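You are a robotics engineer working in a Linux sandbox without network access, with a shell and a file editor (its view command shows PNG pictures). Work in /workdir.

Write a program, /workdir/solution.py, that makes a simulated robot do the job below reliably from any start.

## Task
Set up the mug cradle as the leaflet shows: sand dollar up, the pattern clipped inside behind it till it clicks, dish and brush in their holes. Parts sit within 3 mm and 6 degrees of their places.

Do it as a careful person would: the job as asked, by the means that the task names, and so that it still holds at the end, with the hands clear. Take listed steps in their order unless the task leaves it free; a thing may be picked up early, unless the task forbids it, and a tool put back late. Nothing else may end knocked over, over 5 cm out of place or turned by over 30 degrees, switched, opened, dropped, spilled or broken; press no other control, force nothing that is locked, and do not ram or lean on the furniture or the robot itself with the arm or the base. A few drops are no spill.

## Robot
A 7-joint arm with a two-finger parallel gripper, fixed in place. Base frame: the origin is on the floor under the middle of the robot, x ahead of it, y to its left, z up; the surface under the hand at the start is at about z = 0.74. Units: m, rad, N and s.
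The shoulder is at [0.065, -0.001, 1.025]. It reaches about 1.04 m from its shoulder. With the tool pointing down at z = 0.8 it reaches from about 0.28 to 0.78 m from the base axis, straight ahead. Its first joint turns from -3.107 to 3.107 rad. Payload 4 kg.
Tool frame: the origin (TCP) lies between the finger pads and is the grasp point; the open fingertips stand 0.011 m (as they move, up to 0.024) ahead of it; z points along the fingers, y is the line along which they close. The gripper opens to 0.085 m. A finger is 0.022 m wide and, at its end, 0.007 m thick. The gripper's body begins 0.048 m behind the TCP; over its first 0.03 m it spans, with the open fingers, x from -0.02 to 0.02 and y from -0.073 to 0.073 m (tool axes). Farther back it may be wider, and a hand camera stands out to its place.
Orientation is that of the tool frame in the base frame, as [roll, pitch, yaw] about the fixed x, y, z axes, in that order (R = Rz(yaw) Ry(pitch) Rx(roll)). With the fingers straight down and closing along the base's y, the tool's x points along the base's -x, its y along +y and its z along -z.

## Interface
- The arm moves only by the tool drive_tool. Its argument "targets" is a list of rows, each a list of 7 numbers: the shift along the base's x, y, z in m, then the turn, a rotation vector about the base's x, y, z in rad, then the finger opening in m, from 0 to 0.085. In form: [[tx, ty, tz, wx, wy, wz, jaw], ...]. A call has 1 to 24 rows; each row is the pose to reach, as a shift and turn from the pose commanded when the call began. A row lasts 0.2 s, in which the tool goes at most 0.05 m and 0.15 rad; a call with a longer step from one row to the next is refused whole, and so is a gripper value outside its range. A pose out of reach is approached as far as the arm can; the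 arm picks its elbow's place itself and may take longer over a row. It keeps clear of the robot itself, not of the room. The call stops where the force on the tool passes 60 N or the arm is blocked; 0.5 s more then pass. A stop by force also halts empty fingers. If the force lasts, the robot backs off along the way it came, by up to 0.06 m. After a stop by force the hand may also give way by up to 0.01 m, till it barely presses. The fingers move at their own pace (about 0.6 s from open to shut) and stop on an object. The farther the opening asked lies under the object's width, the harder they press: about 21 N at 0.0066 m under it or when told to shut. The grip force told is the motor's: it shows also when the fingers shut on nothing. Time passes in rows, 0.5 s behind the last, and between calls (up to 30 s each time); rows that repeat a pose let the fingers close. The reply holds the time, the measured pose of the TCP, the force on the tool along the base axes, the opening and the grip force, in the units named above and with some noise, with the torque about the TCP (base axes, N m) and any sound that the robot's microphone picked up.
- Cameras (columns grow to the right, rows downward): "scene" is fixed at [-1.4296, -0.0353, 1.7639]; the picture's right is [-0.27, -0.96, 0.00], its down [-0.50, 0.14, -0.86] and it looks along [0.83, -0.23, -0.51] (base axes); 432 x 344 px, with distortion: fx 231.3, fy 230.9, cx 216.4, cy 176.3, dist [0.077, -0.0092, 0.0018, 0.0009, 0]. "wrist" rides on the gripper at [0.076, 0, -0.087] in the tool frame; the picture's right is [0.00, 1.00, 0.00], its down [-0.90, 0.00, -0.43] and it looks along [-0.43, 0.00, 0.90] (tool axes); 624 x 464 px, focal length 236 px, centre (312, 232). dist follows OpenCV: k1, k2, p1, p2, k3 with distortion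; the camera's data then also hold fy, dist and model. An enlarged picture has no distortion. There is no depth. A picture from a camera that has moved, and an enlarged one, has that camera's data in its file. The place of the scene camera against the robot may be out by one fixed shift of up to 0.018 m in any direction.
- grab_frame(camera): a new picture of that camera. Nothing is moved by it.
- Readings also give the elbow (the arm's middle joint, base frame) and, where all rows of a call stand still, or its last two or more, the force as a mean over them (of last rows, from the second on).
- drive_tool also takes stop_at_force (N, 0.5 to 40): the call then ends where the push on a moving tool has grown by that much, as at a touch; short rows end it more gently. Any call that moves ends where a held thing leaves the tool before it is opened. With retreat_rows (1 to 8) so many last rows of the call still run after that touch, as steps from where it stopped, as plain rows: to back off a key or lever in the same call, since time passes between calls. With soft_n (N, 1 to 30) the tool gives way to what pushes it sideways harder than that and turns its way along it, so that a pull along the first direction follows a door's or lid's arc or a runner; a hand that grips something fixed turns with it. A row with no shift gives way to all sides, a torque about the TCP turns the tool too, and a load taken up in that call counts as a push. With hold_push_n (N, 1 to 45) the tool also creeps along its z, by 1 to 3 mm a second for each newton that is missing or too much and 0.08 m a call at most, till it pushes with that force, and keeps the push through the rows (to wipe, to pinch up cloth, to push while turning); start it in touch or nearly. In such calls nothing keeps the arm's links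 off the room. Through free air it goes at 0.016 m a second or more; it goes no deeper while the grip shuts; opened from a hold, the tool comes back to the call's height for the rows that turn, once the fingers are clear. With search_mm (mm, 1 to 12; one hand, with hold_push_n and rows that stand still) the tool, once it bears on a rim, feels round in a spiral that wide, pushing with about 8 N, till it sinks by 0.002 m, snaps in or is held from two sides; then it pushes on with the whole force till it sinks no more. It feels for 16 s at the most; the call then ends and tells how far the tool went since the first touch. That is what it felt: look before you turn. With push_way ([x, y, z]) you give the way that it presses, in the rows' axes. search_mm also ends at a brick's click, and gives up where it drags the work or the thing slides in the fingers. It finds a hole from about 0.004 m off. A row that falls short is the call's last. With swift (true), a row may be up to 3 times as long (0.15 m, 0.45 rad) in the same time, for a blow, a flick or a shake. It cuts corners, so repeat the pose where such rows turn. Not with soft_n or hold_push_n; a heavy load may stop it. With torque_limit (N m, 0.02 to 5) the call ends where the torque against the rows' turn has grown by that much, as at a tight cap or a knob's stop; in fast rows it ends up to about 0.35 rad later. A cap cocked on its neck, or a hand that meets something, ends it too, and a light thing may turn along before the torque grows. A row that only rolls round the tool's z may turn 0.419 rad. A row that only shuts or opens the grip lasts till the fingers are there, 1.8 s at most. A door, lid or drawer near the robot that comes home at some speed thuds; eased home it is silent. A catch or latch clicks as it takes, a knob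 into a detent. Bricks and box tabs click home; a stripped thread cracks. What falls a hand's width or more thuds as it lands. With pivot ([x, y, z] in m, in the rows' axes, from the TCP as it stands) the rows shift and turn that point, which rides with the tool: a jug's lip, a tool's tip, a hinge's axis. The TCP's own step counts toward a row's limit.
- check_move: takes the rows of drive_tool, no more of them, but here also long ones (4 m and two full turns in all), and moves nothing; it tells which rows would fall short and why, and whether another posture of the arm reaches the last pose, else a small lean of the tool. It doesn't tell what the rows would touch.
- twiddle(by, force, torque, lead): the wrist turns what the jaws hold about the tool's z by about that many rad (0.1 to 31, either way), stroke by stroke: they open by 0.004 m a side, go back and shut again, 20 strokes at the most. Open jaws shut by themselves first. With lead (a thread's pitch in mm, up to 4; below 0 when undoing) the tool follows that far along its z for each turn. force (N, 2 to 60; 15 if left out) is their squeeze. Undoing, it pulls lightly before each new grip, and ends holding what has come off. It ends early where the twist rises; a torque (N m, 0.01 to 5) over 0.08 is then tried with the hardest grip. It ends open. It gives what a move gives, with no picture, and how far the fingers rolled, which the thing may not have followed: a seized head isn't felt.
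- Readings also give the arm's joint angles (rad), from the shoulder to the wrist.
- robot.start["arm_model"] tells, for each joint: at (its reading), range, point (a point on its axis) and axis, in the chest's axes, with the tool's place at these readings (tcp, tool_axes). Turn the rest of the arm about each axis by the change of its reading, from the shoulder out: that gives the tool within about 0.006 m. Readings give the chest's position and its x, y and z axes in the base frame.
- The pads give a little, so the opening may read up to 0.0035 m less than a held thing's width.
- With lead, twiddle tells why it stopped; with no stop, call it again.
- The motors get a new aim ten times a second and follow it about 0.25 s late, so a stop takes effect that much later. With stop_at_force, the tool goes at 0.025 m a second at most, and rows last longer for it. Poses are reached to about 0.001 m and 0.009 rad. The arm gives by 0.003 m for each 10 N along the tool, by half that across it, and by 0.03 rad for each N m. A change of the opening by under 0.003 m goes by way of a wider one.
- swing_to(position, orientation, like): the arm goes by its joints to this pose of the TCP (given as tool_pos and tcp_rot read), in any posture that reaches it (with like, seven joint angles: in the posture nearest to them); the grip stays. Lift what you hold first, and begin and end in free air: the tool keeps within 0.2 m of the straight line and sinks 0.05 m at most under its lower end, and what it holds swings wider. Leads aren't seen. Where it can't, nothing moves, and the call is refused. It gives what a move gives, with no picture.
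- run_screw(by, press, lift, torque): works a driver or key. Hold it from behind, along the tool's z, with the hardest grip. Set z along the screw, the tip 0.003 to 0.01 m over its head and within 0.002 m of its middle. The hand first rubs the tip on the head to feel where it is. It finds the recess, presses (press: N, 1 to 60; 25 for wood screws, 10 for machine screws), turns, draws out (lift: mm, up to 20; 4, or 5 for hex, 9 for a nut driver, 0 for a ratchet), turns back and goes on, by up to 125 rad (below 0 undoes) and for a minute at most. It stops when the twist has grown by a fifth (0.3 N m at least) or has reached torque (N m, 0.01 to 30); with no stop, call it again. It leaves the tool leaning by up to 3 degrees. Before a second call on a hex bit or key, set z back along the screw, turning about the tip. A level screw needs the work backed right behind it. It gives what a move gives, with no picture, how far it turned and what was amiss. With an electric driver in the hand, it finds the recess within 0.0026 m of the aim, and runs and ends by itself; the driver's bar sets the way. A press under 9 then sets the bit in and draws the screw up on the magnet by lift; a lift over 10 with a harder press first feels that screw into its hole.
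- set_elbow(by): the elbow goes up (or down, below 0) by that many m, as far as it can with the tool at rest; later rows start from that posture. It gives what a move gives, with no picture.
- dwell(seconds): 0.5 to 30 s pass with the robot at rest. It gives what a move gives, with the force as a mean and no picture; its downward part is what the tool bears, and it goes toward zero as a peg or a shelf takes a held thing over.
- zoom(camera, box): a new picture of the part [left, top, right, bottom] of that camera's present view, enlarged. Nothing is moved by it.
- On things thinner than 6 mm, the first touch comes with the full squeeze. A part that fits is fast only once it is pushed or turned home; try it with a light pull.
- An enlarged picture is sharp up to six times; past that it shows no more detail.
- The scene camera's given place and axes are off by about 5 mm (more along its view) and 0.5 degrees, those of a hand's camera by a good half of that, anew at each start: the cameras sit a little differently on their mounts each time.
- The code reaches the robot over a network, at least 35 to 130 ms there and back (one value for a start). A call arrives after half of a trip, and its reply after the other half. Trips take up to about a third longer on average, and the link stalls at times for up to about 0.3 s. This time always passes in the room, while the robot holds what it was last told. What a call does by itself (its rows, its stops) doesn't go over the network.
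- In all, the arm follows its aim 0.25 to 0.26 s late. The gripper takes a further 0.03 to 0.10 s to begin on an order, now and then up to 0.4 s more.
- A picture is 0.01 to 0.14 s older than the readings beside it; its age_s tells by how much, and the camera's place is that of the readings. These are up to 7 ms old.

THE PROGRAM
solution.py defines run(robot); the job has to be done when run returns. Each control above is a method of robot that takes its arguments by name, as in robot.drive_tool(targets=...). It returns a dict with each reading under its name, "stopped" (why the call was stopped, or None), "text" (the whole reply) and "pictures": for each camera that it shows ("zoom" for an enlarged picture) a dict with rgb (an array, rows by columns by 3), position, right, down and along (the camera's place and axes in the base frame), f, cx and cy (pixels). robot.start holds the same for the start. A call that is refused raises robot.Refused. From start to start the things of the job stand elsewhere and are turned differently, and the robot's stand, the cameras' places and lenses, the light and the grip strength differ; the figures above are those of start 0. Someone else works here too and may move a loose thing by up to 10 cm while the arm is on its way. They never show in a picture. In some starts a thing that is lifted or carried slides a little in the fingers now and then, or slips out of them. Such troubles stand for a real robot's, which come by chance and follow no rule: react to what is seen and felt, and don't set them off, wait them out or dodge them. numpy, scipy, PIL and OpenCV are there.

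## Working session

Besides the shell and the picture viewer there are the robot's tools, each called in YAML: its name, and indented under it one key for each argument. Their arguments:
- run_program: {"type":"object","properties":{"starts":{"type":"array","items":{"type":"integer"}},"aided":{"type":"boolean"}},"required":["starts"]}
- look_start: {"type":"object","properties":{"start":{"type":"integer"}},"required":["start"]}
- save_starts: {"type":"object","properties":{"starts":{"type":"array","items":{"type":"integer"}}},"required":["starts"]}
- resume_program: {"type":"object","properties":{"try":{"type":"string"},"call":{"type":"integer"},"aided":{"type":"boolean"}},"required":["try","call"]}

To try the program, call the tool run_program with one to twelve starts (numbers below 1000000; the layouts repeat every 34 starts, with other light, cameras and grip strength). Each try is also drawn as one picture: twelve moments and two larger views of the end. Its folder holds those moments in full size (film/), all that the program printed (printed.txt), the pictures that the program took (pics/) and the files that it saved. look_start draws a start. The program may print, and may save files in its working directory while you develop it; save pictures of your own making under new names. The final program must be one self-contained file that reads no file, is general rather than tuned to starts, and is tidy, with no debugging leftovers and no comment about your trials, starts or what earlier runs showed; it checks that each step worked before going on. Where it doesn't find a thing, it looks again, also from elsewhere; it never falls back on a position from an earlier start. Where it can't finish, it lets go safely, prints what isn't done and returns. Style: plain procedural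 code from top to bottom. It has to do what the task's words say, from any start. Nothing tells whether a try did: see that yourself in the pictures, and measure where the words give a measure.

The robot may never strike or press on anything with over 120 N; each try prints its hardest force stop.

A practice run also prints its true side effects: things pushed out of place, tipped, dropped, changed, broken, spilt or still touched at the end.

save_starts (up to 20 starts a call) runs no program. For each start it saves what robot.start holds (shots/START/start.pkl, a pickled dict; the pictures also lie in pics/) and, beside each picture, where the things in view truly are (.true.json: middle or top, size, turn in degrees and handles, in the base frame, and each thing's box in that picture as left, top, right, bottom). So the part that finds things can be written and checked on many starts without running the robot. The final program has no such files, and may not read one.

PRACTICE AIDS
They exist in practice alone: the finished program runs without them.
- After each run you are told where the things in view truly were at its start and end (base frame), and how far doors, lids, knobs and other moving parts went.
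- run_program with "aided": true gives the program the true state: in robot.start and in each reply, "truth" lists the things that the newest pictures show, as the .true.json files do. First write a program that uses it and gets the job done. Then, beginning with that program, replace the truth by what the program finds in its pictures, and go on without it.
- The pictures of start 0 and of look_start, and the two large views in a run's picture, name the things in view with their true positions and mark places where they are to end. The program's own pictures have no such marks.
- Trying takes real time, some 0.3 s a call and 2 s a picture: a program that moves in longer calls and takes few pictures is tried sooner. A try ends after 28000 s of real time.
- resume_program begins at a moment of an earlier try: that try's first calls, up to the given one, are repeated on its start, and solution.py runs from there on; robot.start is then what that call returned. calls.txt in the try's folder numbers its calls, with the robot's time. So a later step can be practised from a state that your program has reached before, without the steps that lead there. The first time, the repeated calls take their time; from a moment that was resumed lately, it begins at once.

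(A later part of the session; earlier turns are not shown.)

```bash
cd /workdir && ls && wc -l src/* && cat src/10_geometry.py src/20_models.py
```

```text
build.sh
cal0.py
cal1.py
clip.pkl
clipfit.py
dev.py
exp1.py
exp2.py
exp3.py
exp4.py
exp5.py
exp6.py
exp7.py
exp8.py
exp9.py
expc.py
lib0.py
meas.py
mont.py
pics
rec.py
runs
shots
show.py
solution.py
src
src_old
start0
t.py
truth.py
   98 src/10_geometry.py
   92 src/20_models.py
  123 src/30_arm.py
  144 src/40_camera.py
   77 src/50_base.py
  103 src/55_outline.py
   90 src/56_spot.py
  145 src/60_travel.py
   56 src/65_survey.py
  928 total
"""Sets up the glass painting cradle: saddles, pegs, mug, pattern clip, dish and brush.

Poses are 4 x 4 matrices in the robot's base frame; lengths are in metres.
"""
from functools import cache

import cv2
import numpy as np
from scipy.ndimage import gaussian_filter1d
from scipy.spatial import ConvexHull
from scipy.spatial.transform import Rotation

MM = 0.001
DEG = np.pi / 180
X, Y, Z = np.eye(3)
TABLE = 0.74
WIDE = 0.085

state = {}


class Trouble(Exception):
    """A step did not work out."""


# ---------------------------------------------------------------- geometry

def unit(v):
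    return v / (np.linalg.norm(v, axis=-1, keepdims=True) + 1e-12)


def ramp(value, low, high):
    return np.clip((value - low) / (high - low), 0, 1)


def shift(v):
    pose = np.eye(4)
    pose[:3, 3] = v
    return pose


def turn(rotvec):
    pose = np.eye(4)
    pose[:3, :3] = cv2.Rodrigues(np.asarray(rotvec, float))[0]
    return pose


def rotvec_of(pose):
    return Rotation.from_matrix(pose[:3, :3]).as_rotvec()


def frame(origin, z, x):
    """The pose at origin with the given z axis and its x axis as near to x as can be."""
    z = unit(np.asarray(z, float))
    x = unit(x - z * (x @ z))
    pose = shift(origin)
    pose[:3, :3] = np.column_stack([x, np.cross(z, x), z])
    return pose


def inverse(pose):
    return np.linalg.inv(pose)


def apply(pose, points):
    return np.asarray(points) @ pose[:3, :3].T + pose[:3, 3]


def heading(angle):
    return np.stack([np.cos(angle), np.sin(angle), np.zeros_like(angle)], -1)


def bearing(v):
    return np.arctan2(v[1], v[0])


def angle_between(a, b):
    return np.arccos(np.clip(unit(a) @ unit(b), -1, 1))


def gap(a, b):
    """Distance and angle between two poses."""
    return np.linalg.norm(a[:3, 3] - b[:3, 3]), np.linalg.norm(rotvec_of(inverse(a) @ b))


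def ring(radius, z, count=36):
    return heading(np.arange(count) * 2 * np.pi / count) * radius + Z * z


def box(xs, ys, zs):
    return np.array([[x, y, z] for x in xs for y in ys for z in zs], float)


def lathe(profile):
    """The points of a round convex body from (radius, height) pairs in mm."""
    return np.vstack([ring(r, z) for r, z in profile]) * MM


# ---------------------------------------------------------------- the kit

KINDS = {"rear saddle": "saddle", "front saddle": "saddle", "foot peg": "peg", "handle peg": "peg",
         "mug": "mug", "clip": "clip", "dish": "dish", "brush": "brush", "clip stand": "stand"}
STEPS = list(KINDS)[:-1]

# The cradle's frame lies in the middle of the base's top face; the mug's mouth faces +x.
BASE_HALF = np.array([134.6, 104.6]) * MM
BASE_THICK = 20 * MM
BOARD_THICK = 18 * MM
HOLE_DEPTH = 10 * MM
SLOT_HALF = np.array([6.7, 60.6]) * MM
HOLES = {name: np.array([x, y, 0]) * MM for name, x, y in (
    ("rear saddle", -52, -12), ("front saddle", -0.1, -12), ("foot peg", -92, -12),
    ("handle peg", -17.6, 77.5), ("dish", 87.8, -49.9), ("brush", 97.8, 60))}
BORES = {"peg": 8.6 * MM, "dish": 25.7 * MM, "brush": 6.8 * MM}

# The mug's frame lies in its foot, with x to the handle and y to the sand dollar.
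RIM_RADIUS = 54.4 * MM
MUG_HEIGHT = 94.3 * MM
TAPER = 5 * DEG
HANDLE = np.array([[x, 0, z] for x, z in ((57, 80), (65, 83), (75, 84), (84, 78), (90, 67), (89.5, 55),
                                          (85, 44), (77, 35), (67, 29), (55, 25))]) * MM
# Half of the sand dollar's outline: the way round the wall, and the depth under the rim.
EMBLEM = np.array([(0, 58), (7, 55.3), (14, 50), (20, 42.5), (21.2, 38), (20.5, 29), (17.5, 22), (14, 16.5)]) * MM

# The clip's frame lies under its block, with y to the card's hollow side; this is its place on the mug.
CLIP_SEAT = shift([0, RIM_RADIUS, MUG_HEIGHT]) @ turn(Z * np.pi)
SEATS = {name: shift(middle - Z * HOLE_DEPTH) for name, middle in HOLES.items()}
SEATS["mug"] = frame(np.array([-82.7, -12, 72.4]) * MM, [np.cos(7 * DEG), 0, np.sin(7 * DEG)], Y)
SEATS["clip"] = SEATS["mug"] @ CLIP_SEAT

# Each shape is a list of convex pieces, with z up as the part stands on its board.
HORN = np.array([[x, y, z] for x in (-6, 6) for y, z in ((0, 0), (60, 0), (60, 67), (52, 67), (0, 15))]) * MM
BLOCK = np.vstack([(np.array([6, 5.4, 7]) + 2 * unit(box((0, 1), (0, 1), (0, 1))[1:])) * corner + Z * 9
                   for corner in box((-1, 1), (-1, 1), (-1, 1))]) * MM
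SHAPES = {
    "saddle": [HORN, HORN * [1, -1, 1]],
    "peg": [lathe([(7, 0), (8, 1), (8, 82), (7, 83)])],
    "mug": [lathe([(30, 0), (44, 9), (49.5, 22), (56, 94.3)]), np.vstack([HANDLE + Y * 5 * MM, HANDLE - Y * 5 * MM])],
    "clip": [BLOCK, box((-7.5, 7.5), (-5.5, -3.3), (1, -9.3)) * MM, box((-7.5, 7.5), (4, 6.4), (1, -14.6)) * MM],
    "dish": [lathe([(25, 0), (25, 24)])],
    "brush": [lathe([(6, 0), (6, 100)])],
    "stand": [box((-12, 12), (-2, 2), (0, -80)) * MM],
}
# These pieces take up room but are not of the part's colour.
TRIMS = {"clip": [np.vstack([box((-28, 28), (11, 16), (-4, -62)), box((-8, 8), (3,), (-4, -62))]) * MM],
         "brush": [lathe([(6, 100), (6, 150)])]}
WIDTHS = {"saddle": 12 * MM, "peg": 16 * MM, "mug": 6 * MM, "clip": 16 * MM, "dish": 50 * MM, "brush": 12 * MM}
# How many turns about its z leave a part looking the same.
SYMMETRY = {"saddle": 2, "peg": 18, "mug": 1, "clip": 1, "dish": 18, "brush": 18}
# How a loose part may rest: the height of its frame over the table, and its tilt about x.
RESTS = {kind: [shift(Z * height * MM) @ turn(X * tilt * DEG) for height, tilt in rests] for kind, rests in {
    "saddle": [(6, 0), (18, 0)], "peg": [(6, 0), (18, 0)], "brush": [(6, 0), (18, 0)], "mug": [(18, 0), (0, 0)],
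    "dish": [(18, 0), (10, 0), (0, 0)], "clip": [(98.2, -5.7), (79.4, 2), (61.4, 2)]}.items()}


def body(kind):
    return SHAPES[kind] + TRIMS.get(kind, [])


def depth_outside(pieces, points):
    """How far points lie outside a shape; below zero inside it."""
    planes = [ConvexHull(piece).equations for piece in pieces]
    return np.min([(points @ p[:, :3].T + p[:, 3]).max(1) for p in planes], 0)


def lattice(pieces, spacing, margin):
    """Evenly spaced points through the box round a shape."""
    low, high = np.vstack(pieces).min(0) - margin, np.vstack(pieces).max(0) + margin
    return box(*[np.linspace(a, b, int((b - a) / spacing) + 2) for a, b in zip(low, high)])


@cache
def surface_points(kind):
    """Points spread over a part, to keep the arm clear of it."""
    points = lattice(body(kind), 9 * MM, 0)
    return np.vstack([points[abs(depth_outside(body(kind), points) + 2 * MM) < 2.5 * MM]]
                     + [piece[::3] if len(piece) > 30 else piece for piece in body(kind)])


def emblem_edges(radius):
    """Points round the sand dollar on a wall with that radius at the rim, and directions out of it."""
    steps = np.arange(0.1, len(EMBLEM) - 1, 0.2)
    half = np.column_stack([np.interp(steps, np.arange(len(EMBLEM)), column) for column in EMBLEM.T])
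    way, depth = np.vstack([half[::-1] * [-1, 1], half]).T
    radius = radius - depth * TAPER
    facing = heading(np.pi / 2 - way / radius)
    points = facing * radius[:, None] + Z * (MUG_HEIGHT - depth[:, None])
    return points, unit(np.cross(facing, np.gradient(points, axis=0))), facing
```

```bash
cd /workdir && cat src/30_arm.py src/40_camera.py src/50_base.py
```

```text
# ---------------------------------------------------------------- the arm

def forward(joints):
    """The tool's pose, and a point on each joint's axis with that axis."""
    model = state["arm"]
    chain, points, axes = state["chest"], [], []
    for point, axis, angle in zip(model["point"], model["axis"], joints - model["at"]):
        points.append(apply(chain, point))
        axes.append(chain[:3, :3] @ axis)
        link = turn(axis * angle)
        link[:3, 3] = point - link[:3, :3] @ point
        chain = chain @ link
    return chain @ model["tool"], np.array(points), np.array(axes)


def solve_joints(pose, seed):
    """Joint angles near the seed that reach the pose, or None."""
    low, high = state["arm"]["range"].T
    weight = np.array([1, 1, 0.4, 1, 1, 1, 1])
    joints = np.array(seed, float)
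    for _ in range(40):
        tool, points, axes = forward(joints)
        error = np.r_[pose[:3, 3] - tool[:3, 3], 0.3 * rotvec_of(pose @ inverse(tool))]
        if np.linalg.norm(error) < 0.3 * MM:
            return joints
        jacobian = np.vstack([np.cross(axes, tool[:3, 3] - points).T, 0.3 * axes.T]) * weight
        step = weight * (jacobian.T @ np.linalg.solve(jacobian @ jacobian.T + 1e-4 * np.eye(6), error))
        joints = np.clip(joints + step * min(1, 0.5 / abs(step).max()), low + 0.08, high - 0.08)
    return None


def strain(joints):
    """How near a posture is to the joints' ends, a low elbow or a straight wrist."""
    low, high = state["arm"]["range"].T
    return np.sum(((2 * joints - low - high) / (high - low)) ** 8) + joints[2] ** 2 + np.exp(-(joints[5] / 0.3) ** 2)


def postures(pose):
    """The elbow-up postures that reach a pose, the easiest first."""
    wrist = pose[:3, 3] - 0.31 * pose[:3, 2] - state["shoulder"]
    bend = np.arccos(np.clip((wrist @ wrist - 0.421 ** 2 - 0.314 ** 2) / (2 * 0.421 * 0.314), -0.8, 0.98))
    lean = angle_between(wrist, Z) - np.arctan2(0.314 * np.sin(bend), 0.421 + 0.314 * np.cos(bend))
    seed = np.array([bearing(wrist), lean, 0, bend, 0, 0, 0])
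    tool, _, axes = forward(seed)
    local = frame(np.zeros(3), axes[4], np.cross(axes[5], axes[4]))
    a, b, c = Rotation.from_matrix((inverse(local) @ pose @ inverse(tool) @ local)[:3, :3]).as_euler("ZYZ")
    c *= np.sign(axes[4] @ axes[6])
    found = []
    for angles in ([a, b, c], [a + np.pi, -b, c + np.pi]):
        seed[4:] = (np.array(angles) + np.pi) % (2 * np.pi) - np.pi
        joints = solve_joints(pose, seed)
        if joints is not None:
            found.append(joints)
    return sorted(found, key=strain)


def note(reply):
    """Keeps the readings of a reply."""
    tool = shift(reply["tool_pos"])
    tool[:3, :3] = Rotation.from_euler("xyz", reply["tcp_rot"]).as_matrix()
    state.update(tool=tool, joints=np.array(reply["joint angles"]), opening=reply["opening"],
                 force=np.array(reply["contact_force"]))
    return reply


def drive(robot, poses, **options):
    """Drives the tool through the poses, one to a row; ends early where a call is stopped."""
    for first in range(0, len(poses), 24):
        part, aim = poses[first:first + 24], state["aim"]
        rows = [np.r_[p[:3, 3] - aim[:3, 3], rotvec_of(p @ inverse(aim)), state["jaw"]].tolist() for p in part]
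        reply = note(robot.drive_tool(targets=rows, **options))
        astray = reply["stopped"] or "hold_push_n" in options or "out of reach" in reply["text"]
        state["aim"] = state["tool"] if astray else part[-1]
        if astray:
            break
    return reply


def line(start, end, step=0.04):
    """Poses along the straight way from start to end."""
    distance, angle = gap(start, end)
    count = max(1, int(np.ceil(max(distance / step, angle / 0.13))))
    twist = rotvec_of(inverse(start) @ end)
    return [shift((end[:3, 3] - start[:3, 3]) * k) @ start @ turn(twist * k) for k in np.arange(1, count + 1) / count]


def move(robot, pose, step=0.04, **options):
    return drive(robot, line(state["aim"], pose, step), **options)


def settle(robot, pose, step=0.03):
    """Moves to a pose in free air and takes out what error is left."""
    for _ in range(3):
        reply = move(robot, pose, step)
        distance, angle = gap(state["tool"], pose)
        if reply["stopped"] or (distance < 0.25 * MM and angle < 0.003):
            break
    return reply


def set_jaw(robot, opening, rows=2):
    state["jaw"] = opening
    return drive(robot, [state["aim"]] * rows)


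def begin(robot):
    start = robot.start
    model = {key: np.array(start["arm_model"][key], float) for key in ("at", "range", "point", "axis", "tcp", "tool_axes")}
    model["axis"] = unit(model["axis"])
    model["tool"] = frame(model["tcp"], model["tool_axes"][2], model["tool_axes"][0])
    axes = np.array(start["chest axes"], float)
    state.clear()
    state.update(arm=model, chest=frame(start["chest position"], axes[2], axes[0]), jaw=WIDE, table=TABLE,
                 seen={}, held=None)
    state["shoulder"] = apply(state["chest"], [*model["point"][0, :2], model["point"][1, 2]])
    note(start)
    state["aim"] = state["tool"]
    picture = start["pictures"].get("wrist") or robot.grab_frame(camera="wrist")["pictures"]["wrist"]
    state["lens"] = {"f": picture["f"], "centre": np.array([picture["cx"], picture["cy"]]),
                     "size": np.array(picture["rgb"].shape[1::-1])}
    state["eye"] = inverse(state["tool"]) @ frame(picture["position"], picture["along"], np.array(picture["right"]))


# ---------------------------------------------------------------- the hand camera

def project(view, points, eye=None):
    """Where points of the base frame lie in a picture."""
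    local = apply(inverse(view["tool"] @ (state["eye"] if eye is None else eye)), points)
    return view["f"] * local[..., :2] / np.maximum(local[..., 2:], 0.005) + view["centre"]


def on_level(view, pixels, height):
    """Where the rays through the pixels meet a level plane."""
    camera = view["tool"] @ state["eye"]
    flat = (np.asarray(pixels, float) - view["centre"]) / view["f"]
    rays = flat @ camera[:3, :2].T + camera[:3, 2]
    return camera[:3, 3] + rays * (height - camera[2, 3]) / np.minimum(rays[..., 2:], -1e-3)


def sample(image, pixels):
    pixels = pixels.astype(np.float32)
    return cv2.remap(image, pixels[..., 0], pixels[..., 1], cv2.INTER_LINEAR)


def silhouette(view, pieces, pose):
    """The mask that convex pieces cover in a picture."""
    mask = np.zeros(view["rgb"].shape[:2], np.uint8)
    for piece in pieces:
        pixels = np.clip(project(view, apply(pose, piece)), -1e4, 1e4)
        cv2.fillConvexPoly(mask, cv2.convexHull(np.round(pixels * 8).astype(np.int32)), 1, shift=3)
    return mask


def fingertip(opening):
    """How far the fingertips stand ahead of the TCP."""
    return -0.033 + np.sqrt(0.057 ** 2 - (opening / 2 - 0.006) ** 2)


def hand_pieces(opening):
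    half, tip = opening / 2, fingertip(opening)
    pad = box((-0.012, 0.012), (half - 0.0005, half + 0.012), (tip - 0.04, tip + 0.001))
    link = np.vstack([box((-0.016, 0.016), (half, half + 0.03), (tip - 0.036,)),
                      box((-0.021, 0.021), (half - 0.003, half + 0.034), (tip - 0.048,)),
                      box((-0.021, 0.021), (0.005, 0.075), (-0.085,))])
    palm = box((-0.03, 0.03), (-0.035, 0.035), (-0.09, -0.06))
    return [pad, pad * [1, -1, 1], link, link * [1, -1, 1], palm]


def make_view(picture, tool, opening):
    view = {"rgb": cv2.GaussianBlur(picture["rgb"].astype(np.float32), (0, 0), 0.7), "tool": tool,
            "f": picture["f"], "centre": np.array([picture["cx"], picture["cy"]]) - 0.5}
    view["free"] = 1 - silhouette(view, hand_pieces(opening), tool).astype(np.float32)
    return view


def snap(robot, points=None):
    """Takes a picture with the hand camera, enlarged round the points if any are given."""
    if points is None:
        picture = robot.grab_frame(camera="wrist")["pictures"]["wrist"]
    else:
        size = state["lens"]["size"]
        pixels = np.clip(project({**state["lens"], "tool": state["tool"]}, points), 0, size)
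        half = size / 2 * np.clip(np.max((np.ptp(pixels, axis=0) + 12) / size), 0.2, 1)
        middle = np.clip((pixels.min(0) + pixels.max(0)) / 2, half, size - half)
        window = [int(round(v)) for v in (*(middle - half), *(middle + half))]
        picture = robot.zoom(camera="wrist", box=window)["pictures"]["zoom"]
    return make_view(picture, state["tool"], state["opening"])


def uncovered(view, skip=()):
    """The view with all known things masked out, but for the named ones."""
    poses = {**state["seen"], **({state["held"]: view["tool"] @ state["grip"]} if state["held"] else {})}
    hidden = np.zeros(view["free"].shape, np.uint8)
    for name, pose in poses.items():
        if name not in skip and apply(inverse(view["tool"] @ state["eye"]), pose[:3, 3])[2] > 0.04:
            hidden |= silhouette(view, body(KINDS[name]), pose)
    return {**view, "free": view["free"] * (1 - hidden)}


def image_normals(view, points, tangents, outward):
    """The pixels of edge points, and the edges' outward normals in the picture."""
    pixels = project(view, points)
    normals = unit(project(view, points + 1e-4 * tangents) - pixels)[:, ::-1] * [1, -1]
    side = np.sum(normals * (project(view, points + 1e-4 * outward) - pixels), 1)
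    return pixels, normals * np.where(side < 0, -1, 1)[:, None]


def search_edges(view, points, pixels, normals, reach, response, least):
    """Looks along each normal for the peak of a response; gives the matches as a dict."""
    if not len(points):
        return {"view": view, "points": points, "normals": normals, "visible": 0, "pixels": pixels}
    offsets = np.arange(-reach - 4, reach + 4.01, 0.25)
    track = pixels[:, None] + offsets[None, :, None] * normals[:, None]
    score = response(track)[:, 16:-16]
    offsets = offsets[16:-16]
    peak = np.argmax(score * (1 - 0.4 * (offsets / reach) ** 2), 1)
    rows = np.arange(len(peak))
    for _ in range(4):
        peak = np.clip(peak, 1, len(offsets) - 2)
        around = score[rows[:, None], peak[:, None] + [-1, 0, 1]]
        summit, peak = peak, peak + np.argmax(around, 1) - 1
    before, at, after = around.T
    found = offsets[summit] + 0.125 * (after - before) / np.maximum(2 * at - before - after, 1e-6)
    visible = sample(view["free"], track[:, 8:-8]).min(1) > 0.99
    good = visible & (at > least) & (summit == peak)
    return {"view": view, "points": points[good], "normals": normals[good], "visible": int(visible.sum()),
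            "pixels": (pixels + found[:, None] * normals)[good]}


def match_edges(view, pose, edges, colour, reach):
    """Matches edges, given as points, directions in which a colour grows, and the normals of their faces."""
    points, outward, facing = edges
    outward, facing = outward @ pose[:3, :3].T, facing @ pose[:3, :3].T
    pixels, normals = image_normals(view, apply(pose, points), np.cross(outward, facing), outward)

    def growth(track):
        return 4 * gaussian_filter1d(sample(view["rgb"], track) @ colour, 1.6, axis=1, order=1)

    return search_edges(view, points, pixels, normals, reach, growth, 3)


def misfit(matches, pose, eye=None):
    """How far, in pixels, the model's edges lie from the matched ones."""
    return np.concatenate([np.sum((project(m["view"], apply(pose, m["points"]), eye) - m["pixels"]) * m["normals"], 1)
                           for m in matches])


def robust_fit(residual, values, spread, scale):
    """Gauss-Newton with outlier weights; spread is how far each value may be expected from zero."""
    for _ in range(5):
        error = residual(values)
        jacobian = np.column_stack([(residual(values + 1e-5 * e) - error) / 1e-5 for e in np.eye(len(values))]) * spread
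        weight = 0.25 / (scale ** 2 + error ** 2)
        normal = jacobian.T @ (jacobian * weight[:, None]) + np.eye(len(values))
        values = values - spread * np.linalg.solve(normal, jacobian.T @ (weight * error) + values / spread)
    return values


def nudge(values):
    return shift(values[:3]) @ turn(values[3:6])


def agreement(matches, pose, within=1.0):
    """The share of the visible model edges that were found where the pose puts them."""
    return np.sum(abs(misfit(matches, pose)) < within) / max(sum(m["visible"] for m in matches), 20)


# ---------------------------------------------------------------- finding the cradle base

def rectangle_edges(middle, half, spacing):
    points, normals = [], []
    for across, along, (a, b) in ((X, Y, half), (Y, X, half[::-1])):
        for side in (-1, 1):
            for t in np.linspace(-b + 3 * MM, b - 3 * MM, max(5, int(2 * b / spacing))):
                points.append(middle + side * a * across + t * along)
                normals.append(side * across)
    return np.array(points), np.array(normals)


@cache
def base_edges():
    """The edges of the base's top face, with directions towards the bright wood."""
    points, normals = rectangle_edges(np.zeros(3), BASE_HALF, 8 * MM)
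    edges = [(points, -normals)]
    for name, middle in HOLES.items():
        bore = BORES.get(KINDS[name])
        edges.append((middle + ring(bore, 0, 24), ring(1, 0, 24)) if bore else rectangle_edges(middle, SLOT_HALF, 5 * MM))
    return np.vstack([e[0] for e in edges]), np.vstack([e[1] for e in edges]), Z


def level_grid(middle, half, cell):
    steps = np.arange(-round(half / cell), round(half / cell) + 1) * cell
    return middle + steps[None, :, None] * X + steps[:, None, None] * Y


def woodiness(rgb):
    return ramp((rgb[..., 0] - rgb[..., 2]) / (rgb[..., 0] + 10), 0.15, 0.3)


def spot_base(view):
    """The likeliest pose of the base in a picture, and its score up to 1."""
    cell, half = 2.5 * MM, 72
    middle = on_level(view, [view["rgb"].shape[1] / 2, view["rgb"].shape[0] / 3], state["table"] + BASE_THICK)
    ground = level_grid(middle, 0.55, cell)
    pixels = project(view, ground)
    rgb, free = sample(view["rgb"], pixels), sample(view["free"], pixels) > 0.99
    wood = woodiness(rgb) * free
    disc = cv2.getStructuringElement(cv2.MORPH_ELLIPSE, (11, 11))
    grey = rgb[..., :2].mean(2)
    closed = cv2.morphologyEx(grey, cv2.MORPH_CLOSE, disc)
    dark = np.clip((closed - grey) / (closed + 10), 0, 0.3) * cv2.morphologyEx(wood, cv2.MORPH_CLOSE, disc) * free
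    x, y = np.meshgrid(*[np.arange(-half, half + 1) * cell] * 2)
    face = ((abs(x) < BASE_HALF[0]) & (abs(y) < BASE_HALF[1])).astype(np.float32)
    cuts = np.zeros_like(face)
    for name, (a, b, _) in HOLES.items():
        if KINDS[name] == "saddle":
            cuts += (abs(x - a) < SLOT_HALF[0]) & (abs(y - b) < SLOT_HALF[1])
        elif name != "dish":
            cuts += 3 * (np.hypot(x - a, y - b) < BORES[KINDS[name]])
    cuts = (cuts / cuts.sum() - face / face.sum()) / 0.3
    best = (-1, None)
    for degrees in range(0, 360, 4):
        spin = cv2.getRotationMatrix2D((half, half), -degrees, 1)
        score = (cv2.matchTemplate(dark, cv2.warpAffine(cuts, spin, cuts.shape), cv2.TM_CCORR)
                 * cv2.matchTemplate(wood, cv2.warpAffine(face / face.sum(), spin, cuts.shape), cv2.TM_CCORR))
        _, top, _, (column, row) = cv2.minMaxLoc(score)
        if top > best[0]:
            best = (top, shift(ground[row + half, column + half]) @ turn(Z * degrees * DEG))
    return best[1], best[0]


def fit_base(views, pose, reaches=(6, 4, 2, 1.5), calibrate=False):
    """Refines the base's pose; with calibrate also its height and the camera's place on the hand."""
    spread = np.r_[0.02, 0.02, 0.1 * MM if calibrate else 1e-6, 1e-6, 1e-6, 0.1,
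                   np.repeat([4 * MM, 0.01], 3) * (1 if calibrate else 1e-4)]
    values, eye = np.zeros(12), state["eye"]
    for reach in reaches:
        matches = [match_edges(view, pose @ nudge(values), base_edges(), [0.8, 0.4, -0.2], reach) for view in views]
        values = robust_fit(lambda v: misfit(matches, pose @ nudge(v), eye @ nudge(v[6:])), values, spread, reach / 5)
        if calibrate:
            state["eye"] = eye @ nudge(values[6:])
    return pose @ nudge(values), agreement(matches, pose @ nudge(values))
```

```bash
cd /workdir && cat src/55_outline.py src/56_spot.py src/60_travel.py src/65_survey.py
```

```text
# ---------------------------------------------------------------- fitting parts to pictures

def likeness(kind, rgb):
    """How well colours suit a kind of part, from 0 to 1."""
    r, g, b = np.moveaxis(rgb * state["gain"] + 1, -1, 0)
    if kind == "saddle":
        return ramp(r, 150, 115) * ramp((r - g) / r, 0.1, 0.2) * ramp((r - g) / r, 0.56, 0.48)
    if kind == "peg":
        return ramp((r - g) / r, 0.3, 0.42) * ramp(r - g, 35, 55) * ramp((g - b) / r, 0.3, 0.22)
    green = (g - r) / np.maximum(b - r, 1)
    return ramp((b - r) / b, 0.15, 0.35) * ramp(b - g, 3, 12) * ramp(green, *((0.55, 0.45) if kind == "clip" else (0.32, 0.42)))


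def outline(view, pieces, pose):
    """Points of a shape that lie on its outline in a picture, their pixels and outward normals."""
    hulls, points, normals, owner = [], [], [], []
    for number, piece in enumerate(pieces):
        pixels = np.clip(project(view, apply(pose, piece)), -3e3, 3e3).astype(np.float32)
        order = cv2.convexHull(pixels, returnPoints=False).ravel()
        order = np.r_[order, order[0]]
        sides = np.diff(pixels[order], axis=0)
        outward = unit(sides[:, ::-1] * [1, -1])
        length = np.r_[0, np.cumsum(np.linalg.norm(sides, axis=1))]
        place = np.interp(np.linspace(0, length[-1], 140, endpoint=False), length, np.arange(len(order)))
        side, part = np.minimum(place.astype(int), len(sides) - 1), (place % 1)[:, None]
        points.append(piece[order[side]] * (1 - part) + piece[order[side + 1]] * part)
        normals.append(outward[side])
        owner.append(np.full(len(side), number))
        hulls.append((outward, np.sum(outward * pixels[order[:-1]], 1)))
    points, normals, owner = np.vstack(points), np.vstack(normals), np.concatenate(owner)
    pixels = project(view, apply(pose, points))
    keep = np.ones(len(points), bool)
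    for number, (outward, offset) in enumerate(hulls):
        keep &= (owner == number) | (((pixels + 2 * normals) @ outward.T - offset).max(1) > 0)
    return points[keep], pixels[keep], normals[keep]


def match_outline(view, kind, pose, reach, floor):
    points, pixels, normals = outline(view, SHAPES[kind], pose)
    shown = apply(pose, points)[:, 2] > floor

    def colour_edge(track):
        rgb = sample(view["rgb"], track)
        like = likeness(kind, rgb)
        change = 4 * np.linalg.norm(gaussian_filter1d(rgb, 1.6, axis=1, order=1), axis=2)
        gate = np.roll(like, 10, 1) * (1 - 0.8 * np.roll(like, -12, 1))
        return change * cv2.dilate(gate, np.ones((1, 7)))

    return search_edges(view, points[shown], pixels[shown], normals[shown], reach, colour_edge, 3)


def match_rim(view, pose, reach):
    """Matches the mug's rim, which shows as a thin dark line."""
    points, radial = ring(RIM_RADIUS, MUG_HEIGHT, 120), ring(1, 0, 120) @ pose[:3, :3].T
    pixels, normals = image_normals(view, apply(pose, points), np.cross(radial, pose[:3, 2]), radial)
    width = np.median(abs(np.sum((project(view, apply(pose, points) + 2.6 * MM * radial) - pixels) * normals, 1)))
    sigma = np.clip(width / 2.2, 0.8, 3) * 4

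    def dark_line(track):
        return sigma ** 2 * gaussian_filter1d(np.log(sample(view["rgb"], track).mean(2) + 20), sigma, axis=1, order=2)

    shown = towards_camera(view, pose, points)[:, 2] > 0.3
    return search_edges(view, points[shown], pixels[shown], normals[shown], reach, dark_line, 0.04)


def towards_camera(view, pose, points):
    """Directions from points of a part to the camera, in the part's frame."""
    return unit((inverse(pose) @ view["tool"] @ state["eye"])[:3, 3] - points)


def match_emblem(view, kind, pose, reach):
    """Matches the sand dollar: white on the mug's outside, black on both sides of the clip's card."""
    points, outward, facing = emblem_edges(56 * MM if kind == "mug" else 51.4 * MM)
    if kind == "clip":
        back = inverse(CLIP_SEAT)
        points, outward, facing = apply(back, points), -outward @ back[:3, :3].T, facing @ back[:3, :3].T
    square = np.sum(towards_camera(view, pose, points) * facing, 1)
    shown = (square if kind == "mug" else abs(square)) > 0.3
    return match_edges(view, pose, (points[shown], outward[shown], facing[shown]), [-1, 0, 0], reach)


def match_part(view, kind, pose, reach, floor):
    if kind == "mug":
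        return [match_rim(view, pose, reach), match_emblem(view, kind, pose, reach)]
    if kind == "dish":
        return [match_edges(view, pose, (ring(radius * MM, 24 * MM, 60), ring(side, 0, 60), Z), [0, 0, 1], reach)
                for radius, side in ((22.1, 1), (24.9, -1))]
    return [match_outline(view, kind, pose, reach, floor)] + ([match_emblem(view, kind, pose, reach)] if kind == "clip" else [])


def fit_part(views, kind, pose, spread, pivot=None, reaches=(14, 8, 4, 2.5)):
    """Refines a part's pose and gives its agreement; spread is the leeway (mm, degrees) in the pivot's axes."""
    pivot = pose @ shift(np.vstack(SHAPES[kind]).mean(0)) if pivot is None else pivot
    local, values = inverse(pivot) @ pose, np.zeros(6)
    spread = np.array(spread) * np.repeat([MM, DEG], 3) + 1e-6
    floor = state["table"] + (BASE_THICK + MM) * (pose[2, 2] > 0.7)
    for reach in reaches:
        matches = [m for view in views for m in match_part(view, kind, pose, reach, floor)]
        values = robust_fit(lambda v: misfit(matches, pivot @ nudge(v) @ local), values, spread, reach / 4)
        pose = pivot @ nudge(values) @ local
    return pose, agreement(matches, pose, 1.5)


# ---------------------------------------------------------------- finding loose parts

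@cache
def marks(kind):
    """Points that should show a part's look, and points near it that should not."""
    if kind in ("mug", "dish"):
        radius, height = (RIM_RADIUS, MUG_HEIGHT) if kind == "mug" else (23.5 * MM, 24 * MM)
        return ring(radius, height, 48), ring(radius + 8 * MM, height, 48)
    points = np.random.default_rng(0).permutation(lattice(SHAPES[kind], 3 * MM, 10 * MM))
    depth = depth_outside(SHAPES[kind], points)
    return points[depth < -MM][:60], points[(depth > 4 * MM) & (depth < 10 * MM)][:90]


def evidence(view, kind, ground):
    """How much each point of a level grid looks like the part."""
    pixels = project(view, ground)
    rgb = sample(view["rgb"], pixels)
    disc = cv2.getStructuringElement(cv2.MORPH_ELLIPSE, (5, 5))
    if kind == "mug":
        like = ramp(cv2.morphologyEx(np.log(rgb.mean(2) + 20), cv2.MORPH_BLACKHAT, disc), 0.03, 0.25)
    elif kind == "dish":
        like = ramp(cv2.morphologyEx(np.log(rgb[..., 2] + 20), cv2.MORPH_TOPHAT, disc), 0.02, 0.15)
    else:
        like = likeness(kind, rgb)
    return np.where(sample(view["free"], pixels) > 0.99, like, np.float32(0.3))


def spot(views, kind, rest, middle, half):
    """The place near middle where a part, resting in the given way, suits all views best, with its score."""
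    cell, layer = 2 * MM, 5 * MM
    inside, outside = (apply(rest, points) for points in marks(kind))
    points, centre = np.vstack([inside, outside]), inside.mean(0)
    weights = np.r_[np.full(len(inside), 1 / len(inside)), np.full(len(outside), -1 / len(outside))]
    border = int(np.linalg.norm((points - centre)[:, :2], axis=1).max() / cell) + 2
    ground = level_grid(np.r_[middle[:2], state["table"] + centre[2]], half + border * cell, cell)
    levels = np.round((points[:, 2] - centre[2]) / layer).astype(int)
    volume = {k: np.min([evidence(view, kind, ground + Z * k * layer) for view in views], 0) for k in set(levels)}
    size, best = len(ground) - 2 * border, (-np.inf, None)
    turns = 360 if abs(rest[2, 2]) < 0.7 else 180 if kind == "saddle" else 1
    for degrees in range(0, turns, 5):
        spin = turn(Z * degrees * DEG) @ shift(-centre)
        cells = np.round(apply(spin, points)[:, :2] / cell).astype(int) + border
        score = sum(w * volume[k][y:y + size, x:x + size] for w, k, (x, y) in zip(weights, levels, cells))
        _, top, _, (column, row) = cv2.minMaxLoc(score)
        if top > best[0]:
            best = (top, shift(ground[row + border, column + border]) @ spin @ rest)
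    return best


def face_handle(view, pose):
    """Turns a standing mug's pose to its handle, a narrow band with two edges when seen from above."""
    angles = np.arange(720) * 0.5 * DEG
    arch = np.column_stack([np.interp(np.arange(0.5, 4, 0.15), np.arange(5), column[:5]) for column in HANDLE.T])
    spine = arch[:, 0, None] * heading(angles)[:, None] + arch[:, 2, None] * Z
    sides = []
    for side in (-1, 1):
        across = side * heading(angles + np.pi / 2)[:, None] * MM
        edge, near, far = (np.log(sample(view["rgb"], project(view, apply(pose, spine + across * d))) + 20) for d in (4, 6.5, 9))
        sides.append(np.clip(np.linalg.norm(edge - near, axis=2) - np.linalg.norm(far - near, axis=2), 0, 0.5))
    score = gaussian_filter1d(np.sqrt(sides[0] * sides[1]).mean(1), 1.5, mode="wrap")
    return pose @ turn(Z * angles[np.argmax(score)])


def refine(views, kind, pose):
    """Fits a part that was spotted; the clip is tried facing every way."""
    if kind == "mug":
        pose, share = fit_part(views, kind, pose, (5, 5, 0.5, 0.2, 0.2, 0))
        return face_handle(max(views, key=lambda v: towards_camera(v, pose, Z * MUG_HEIGHT)[2]), pose), share
    if kind == "clip":
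        block = shift(apply(pose, Z * 9 * MM))
        guesses = [block @ turn(Z * degrees * DEG) @ inverse(block) @ pose for degrees in range(0, 360, 30)]
        return max((fit_part(views, kind, guess, (3, 3, 1, 1, 1, 15)) for guess in guesses), key=lambda fit: fit[1])
    lean = 0.3 if kind == "dish" else 4
    return fit_part(views, kind, pose, (5, 5, 5, lean, lean, 5 * (kind == "saddle")))


def detect(views, name, middle, half=0.17):
    """Looks for a part near middle; notes its pose and tells whether it was found."""
    kind = KINDS[name]
    views = [uncovered(view, [other for other in KINDS if other == name or KINDS[other] != kind]) for view in views]
    spots = sorted((spot(views, kind, rest, middle, half) for rest in RESTS[kind]), key=lambda found: -found[0])
    for score, guess in spots[:2]:
        pose, share = refine(views, kind, guess)
        dbg("detect", name, score, guess, pose, share)
        if score > 0.25 and share > 0.45:
            state["seen"][name] = pose
            return True
    return False


# ---------------------------------------------------------------- moving through free air

def obstacles(skip=()):
    clouds = [apply(pose, surface_points(KINDS[name])) for name, pose in state["seen"].items() if name not in skip]
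    return np.vstack(clouds + [np.zeros((1, 3))])


def hand_boxes(opening):
    """Boxes round fingers, knuckles, palm, camera and wrist, as low and high corners in the tool frame."""
    half, tip = opening / 2, fingertip(opening)
    wide = 0.06 + 0.15 * opening
    return np.array([[(-0.011, half, tip - 0.04), (0.011, half + 0.011, tip)],
                     [(-0.011, -half - 0.011, tip - 0.04), (0.011, -half, tip)],
                     [(-0.018, half, -0.048), (0.018, half + 0.031, tip - 0.038)],
                     [(-0.018, -half - 0.031, -0.048), (0.018, -half, tip - 0.038)],
                     [(-0.02, -wide, -0.11), (0.02, wide, -0.048)],
                     [(-0.038, -0.045, -0.15), (0.038, 0.045, -0.075)],
                     [(0.03, -0.045, -0.135), (0.098, 0.045, -0.075)],
                     [(-0.045, -0.045, -0.36), (0.045, 0.045, -0.15)]])


def box_distance(boxes, points):
    outside = np.maximum(np.maximum(boxes[:, None, 0] - points, points - boxes[:, None, 1]), 0)
    return np.sqrt(np.min(np.sum(outside ** 2, 2)))


def headroom(points):
    """The least height of points over the boards, and over the leaflet that leans behind the cradle."""
    offset = points - state["base"][:3, 3]
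    behind, aside = offset @ state["back"], offset @ np.cross(Z, state["back"])
    leaflet = np.clip((behind - 0.15) * 1.37, 0, 0.28) * (abs(aside) < 0.3)
    return np.min(points[:, 2] - state["table"] - np.maximum(leaflet, BOARD_THICK))


def clearance(tool, opening, cloud):
    """How far the hand stays from the things in the cloud and from what lies under it."""
    boxes = hand_boxes(opening)
    corners = boxes[:, np.indices((2, 2, 2)).reshape(3, -1).T, np.arange(3)].reshape(-1, 3)
    return min(box_distance(boxes, apply(inverse(tool), cloud)), headroom(apply(tool, corners)))


def path_clearance(path):
    """The clearance of hand and load at each posture of a path."""
    cloud, result = obstacles(), []
    load = surface_points(KINDS[state["held"]]) if state["held"] else None
    for joints in path:
        tool = forward(joints)[0]
        room = clearance(tool, max(state["opening"], state["jaw"]), cloud)
        if load is not None:
            part = tool @ state["grip"]
            bounds = np.array([[load.min(0), load.max(0)]])
            room = min(room, box_distance(bounds, apply(inverse(part), cloud)), headroom(apply(part, load)))
        result.append(room)
    return np.array(result)


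def raised(joints, height):
    """A posture like the given one with the TCP at least that high, drawn in or out as reach demands."""
    tool = forward(joints)[0]
    if tool[2, 3] >= height:
        return joints
    outward = unit((tool[:3, 3] - state["shoulder"]) * [1, 1, 0])
    for pull in (0, -0.03, 0.03, -0.06, 0.06, -0.1, -0.15):
        found = solve_joints(shift(Z * (height - tool[2, 3]) + outward * pull) @ tool, joints)
        if found is not None and found[3] > 0.3:
            return found
    return joints


def joint_path(corners, pace):
    """Postures through the corners, a row apart, with a gentle start and end."""
    fine = np.vstack([np.linspace(a, b, 12) for a, b in zip(corners, corners[1:])])
    tools = [forward(joints)[0] for joints in fine]
    steps = np.array([gap(a, b) for a, b in zip(tools, tools[1:])]) / [0.044, 0.135]
    rows = np.r_[0, np.cumsum(np.maximum(steps.max(1), abs(np.diff(fine, axis=0)).max(1) / 0.15))] / pace
    count = int(np.ceil(rows[-1])) + 2
    speed = np.minimum(1, np.minimum(np.arange(1, count + 1), np.arange(count, 0, -1)) / 3)
    marks = np.cumsum(speed) / speed.sum() * rows[-1]
    return np.column_stack([np.interp(marks, rows, column) for column in fine.T])


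def swing(robot, pose, joints):
    orientation = Rotation.from_matrix(pose[:3, :3]).as_euler("xyz")
    reply = note(robot.swing_to(position=pose[:3, 3].tolist(), orientation=orientation.tolist(), like=joints.tolist()))
    state["aim"] = state["tool"] if reply["stopped"] else pose


def travel(robot, pose, joints):
    """Takes the tool over everything on the table to a pose, arriving in the given posture."""
    start, best = state["joints"], (-1, None)
    ends = path_clearance([start, joints])
    for height in (0, 0.2, 0.26, 0.32, 0.38):
        level = state["table"] + height
        path = joint_path([start, raised(start, level), raised(joints, level), joints], 0.8 if state["held"] else 1)
        tips = np.array([forward(q)[0][:3, 3] for q in path])
        away = np.linalg.norm(tips[:, None] - [state["tool"][:3, 3], pose[:3, 3]], axis=2)
        margin = np.min(path_clearance(path) - np.minimum(0.04, (ends + 0.2 * away).min(1) - 0.003))
        if margin > best[0]:
            best = (margin, path)
        if margin > 0:
            break
    path = best[1]
    poses = [forward(q)[0] for q in path]
    if start[5] * joints[5] < 0:
        for row in np.linspace(-1, len(path) - 1, len(path) // 8 + 2).astype(int)[1:]:
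            swing(robot, poses[row], path[row])
    else:
        drive(robot, poses[:-1] + [pose])
    if gap(state["tool"], pose)[0] > 0.003 or abs(state["joints"] - joints).max() > 0.5:
        if np.linalg.norm(state["force"]) > 25:
            raise Trouble("the arm met something on its way")
        nearest = int(np.argmin([gap(state["tool"], p) @ np.array([1, 0.3]) for p in poses]))
        for row in np.linspace(nearest, len(path) - 1, (len(path) - nearest) // 8 + 2).astype(int)[1:]:
            swing(robot, poses[row], path[row])


def effort(joints, origin):
    """The cost of going to a posture from another."""
    return strain(joints) + 0.15 * abs(joints - origin).max() + 0.6 * (joints[5] * origin[5] < 0)


def look_from(robot, target, distance, directions):
    """Brings the camera to that distance from the target, looking along the first good direction."""
    cloud, options = obstacles(), []
    sight = frame(state["eye"][:3, 3], [-0.1, 0, 1], X)
    for rank, direction in enumerate(directions):
        for roll in np.arange(0, 360, 15) * DEG:
            tool = frame(target - unit(direction) * distance, direction, heading(roll)) @ inverse(sight)
            if clearance(tool, WIDE, cloud) > 0.03:
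                options += [(effort(q, state["joints"]) + 0.4 * rank, tool, q) for q in postures(tool)]
    if not options:
        raise Trouble("no place to look from is in reach")
    _, tool, joints = min(options, key=lambda option: option[0])
    travel(robot, tool, joints)


def slanted(angle, slant):
    """A direction that leans from straight down towards a bearing."""
    return heading(angle) * np.sin(slant) - Z * np.cos(slant)


def from_above(target):
    return [slanted(bearing(target), slant * DEG) for slant in (0, 12, 24, -12, 36)]


# ---------------------------------------------------------------- the first look round

def base_corners(pose):
    return apply(pose, box((-0.15, 0.15), (-0.12, 0.12), (0,)))


def overview(robot, middle):
    """A wide picture from high over a point, with the row of boards running across it."""
    for slant in (0, 10, 20, 30):
        direction = slanted(bearing(middle), slant * DEG)
        tool = frame(middle - 0.48 * direction, direction, heading(bearing(middle))) @ shift(-state["eye"][:3, 3])
        for joints in postures(tool)[:1]:
            travel(robot, tool, joints)
            return snap(robot)
    raise Trouble("no place to look from is in reach")


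def survey(robot):
    """Finds the base, and from three pictures of it the camera's true place on the hand."""
    top = state["table"] + BASE_THICK
    first = bearing(state["tool"][:3, 3])
    guesses = [heading(first + degrees * DEG) * 0.55 + Z * top for degrees in (0, -35, 35, -70, 70)]
    pose, score = spot_base(snap(robot))
    if score > 0.5:
        guesses.insert(0, pose[:3, 3])
    for guess in guesses:
        state.update(base=shift(guess), back=heading(bearing(guess)))
        views = [overview(robot, guess)]
        pose, share = fit_base(views, spot_base(views[0])[0])
        if share > 0.55:
            break
    else:
        raise Trouble("the cradle base is nowhere in sight")
    middle = pose[:3, 3]
    state.update(base=pose, back=heading(bearing(middle)))
    if np.linalg.norm(middle - guess) > 0.06:
        views = [overview(robot, middle)]
    for side in (-1, 1):
        across = bearing(middle) + side * 80 * DEG
        for slant in (28, 20, 10, 0):
            direction = slanted(across, slant * DEG)
            tool = frame(middle - 0.31 * direction, direction, heading(across)) @ shift(-state["eye"][:3, 3])
            found = postures(tool)
            if found:
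                travel(robot, tool, found[0])
                views.append(snap(robot, base_corners(pose)))
                break
    state["base"], share = fit_base(views, pose, (14, 10, 7, 4, 2, 1.5), calibrate=True)
    if share < 0.6:
        raise Trouble("the pictures of the cradle base do not agree")
    state["table"] = state["base"][2, 3] - BASE_THICK
    wood = apply(state["base"], box(np.linspace(-0.12, 0.12, 20), np.linspace(-0.09, 0.09, 20), (0,)))
    state["gain"] = (np.array([213, 165, 112]) / np.median(sample(views[0]["rgb"], project(views[0], wood)[None])[0], 0)).astype(np.float32)
    return views
```

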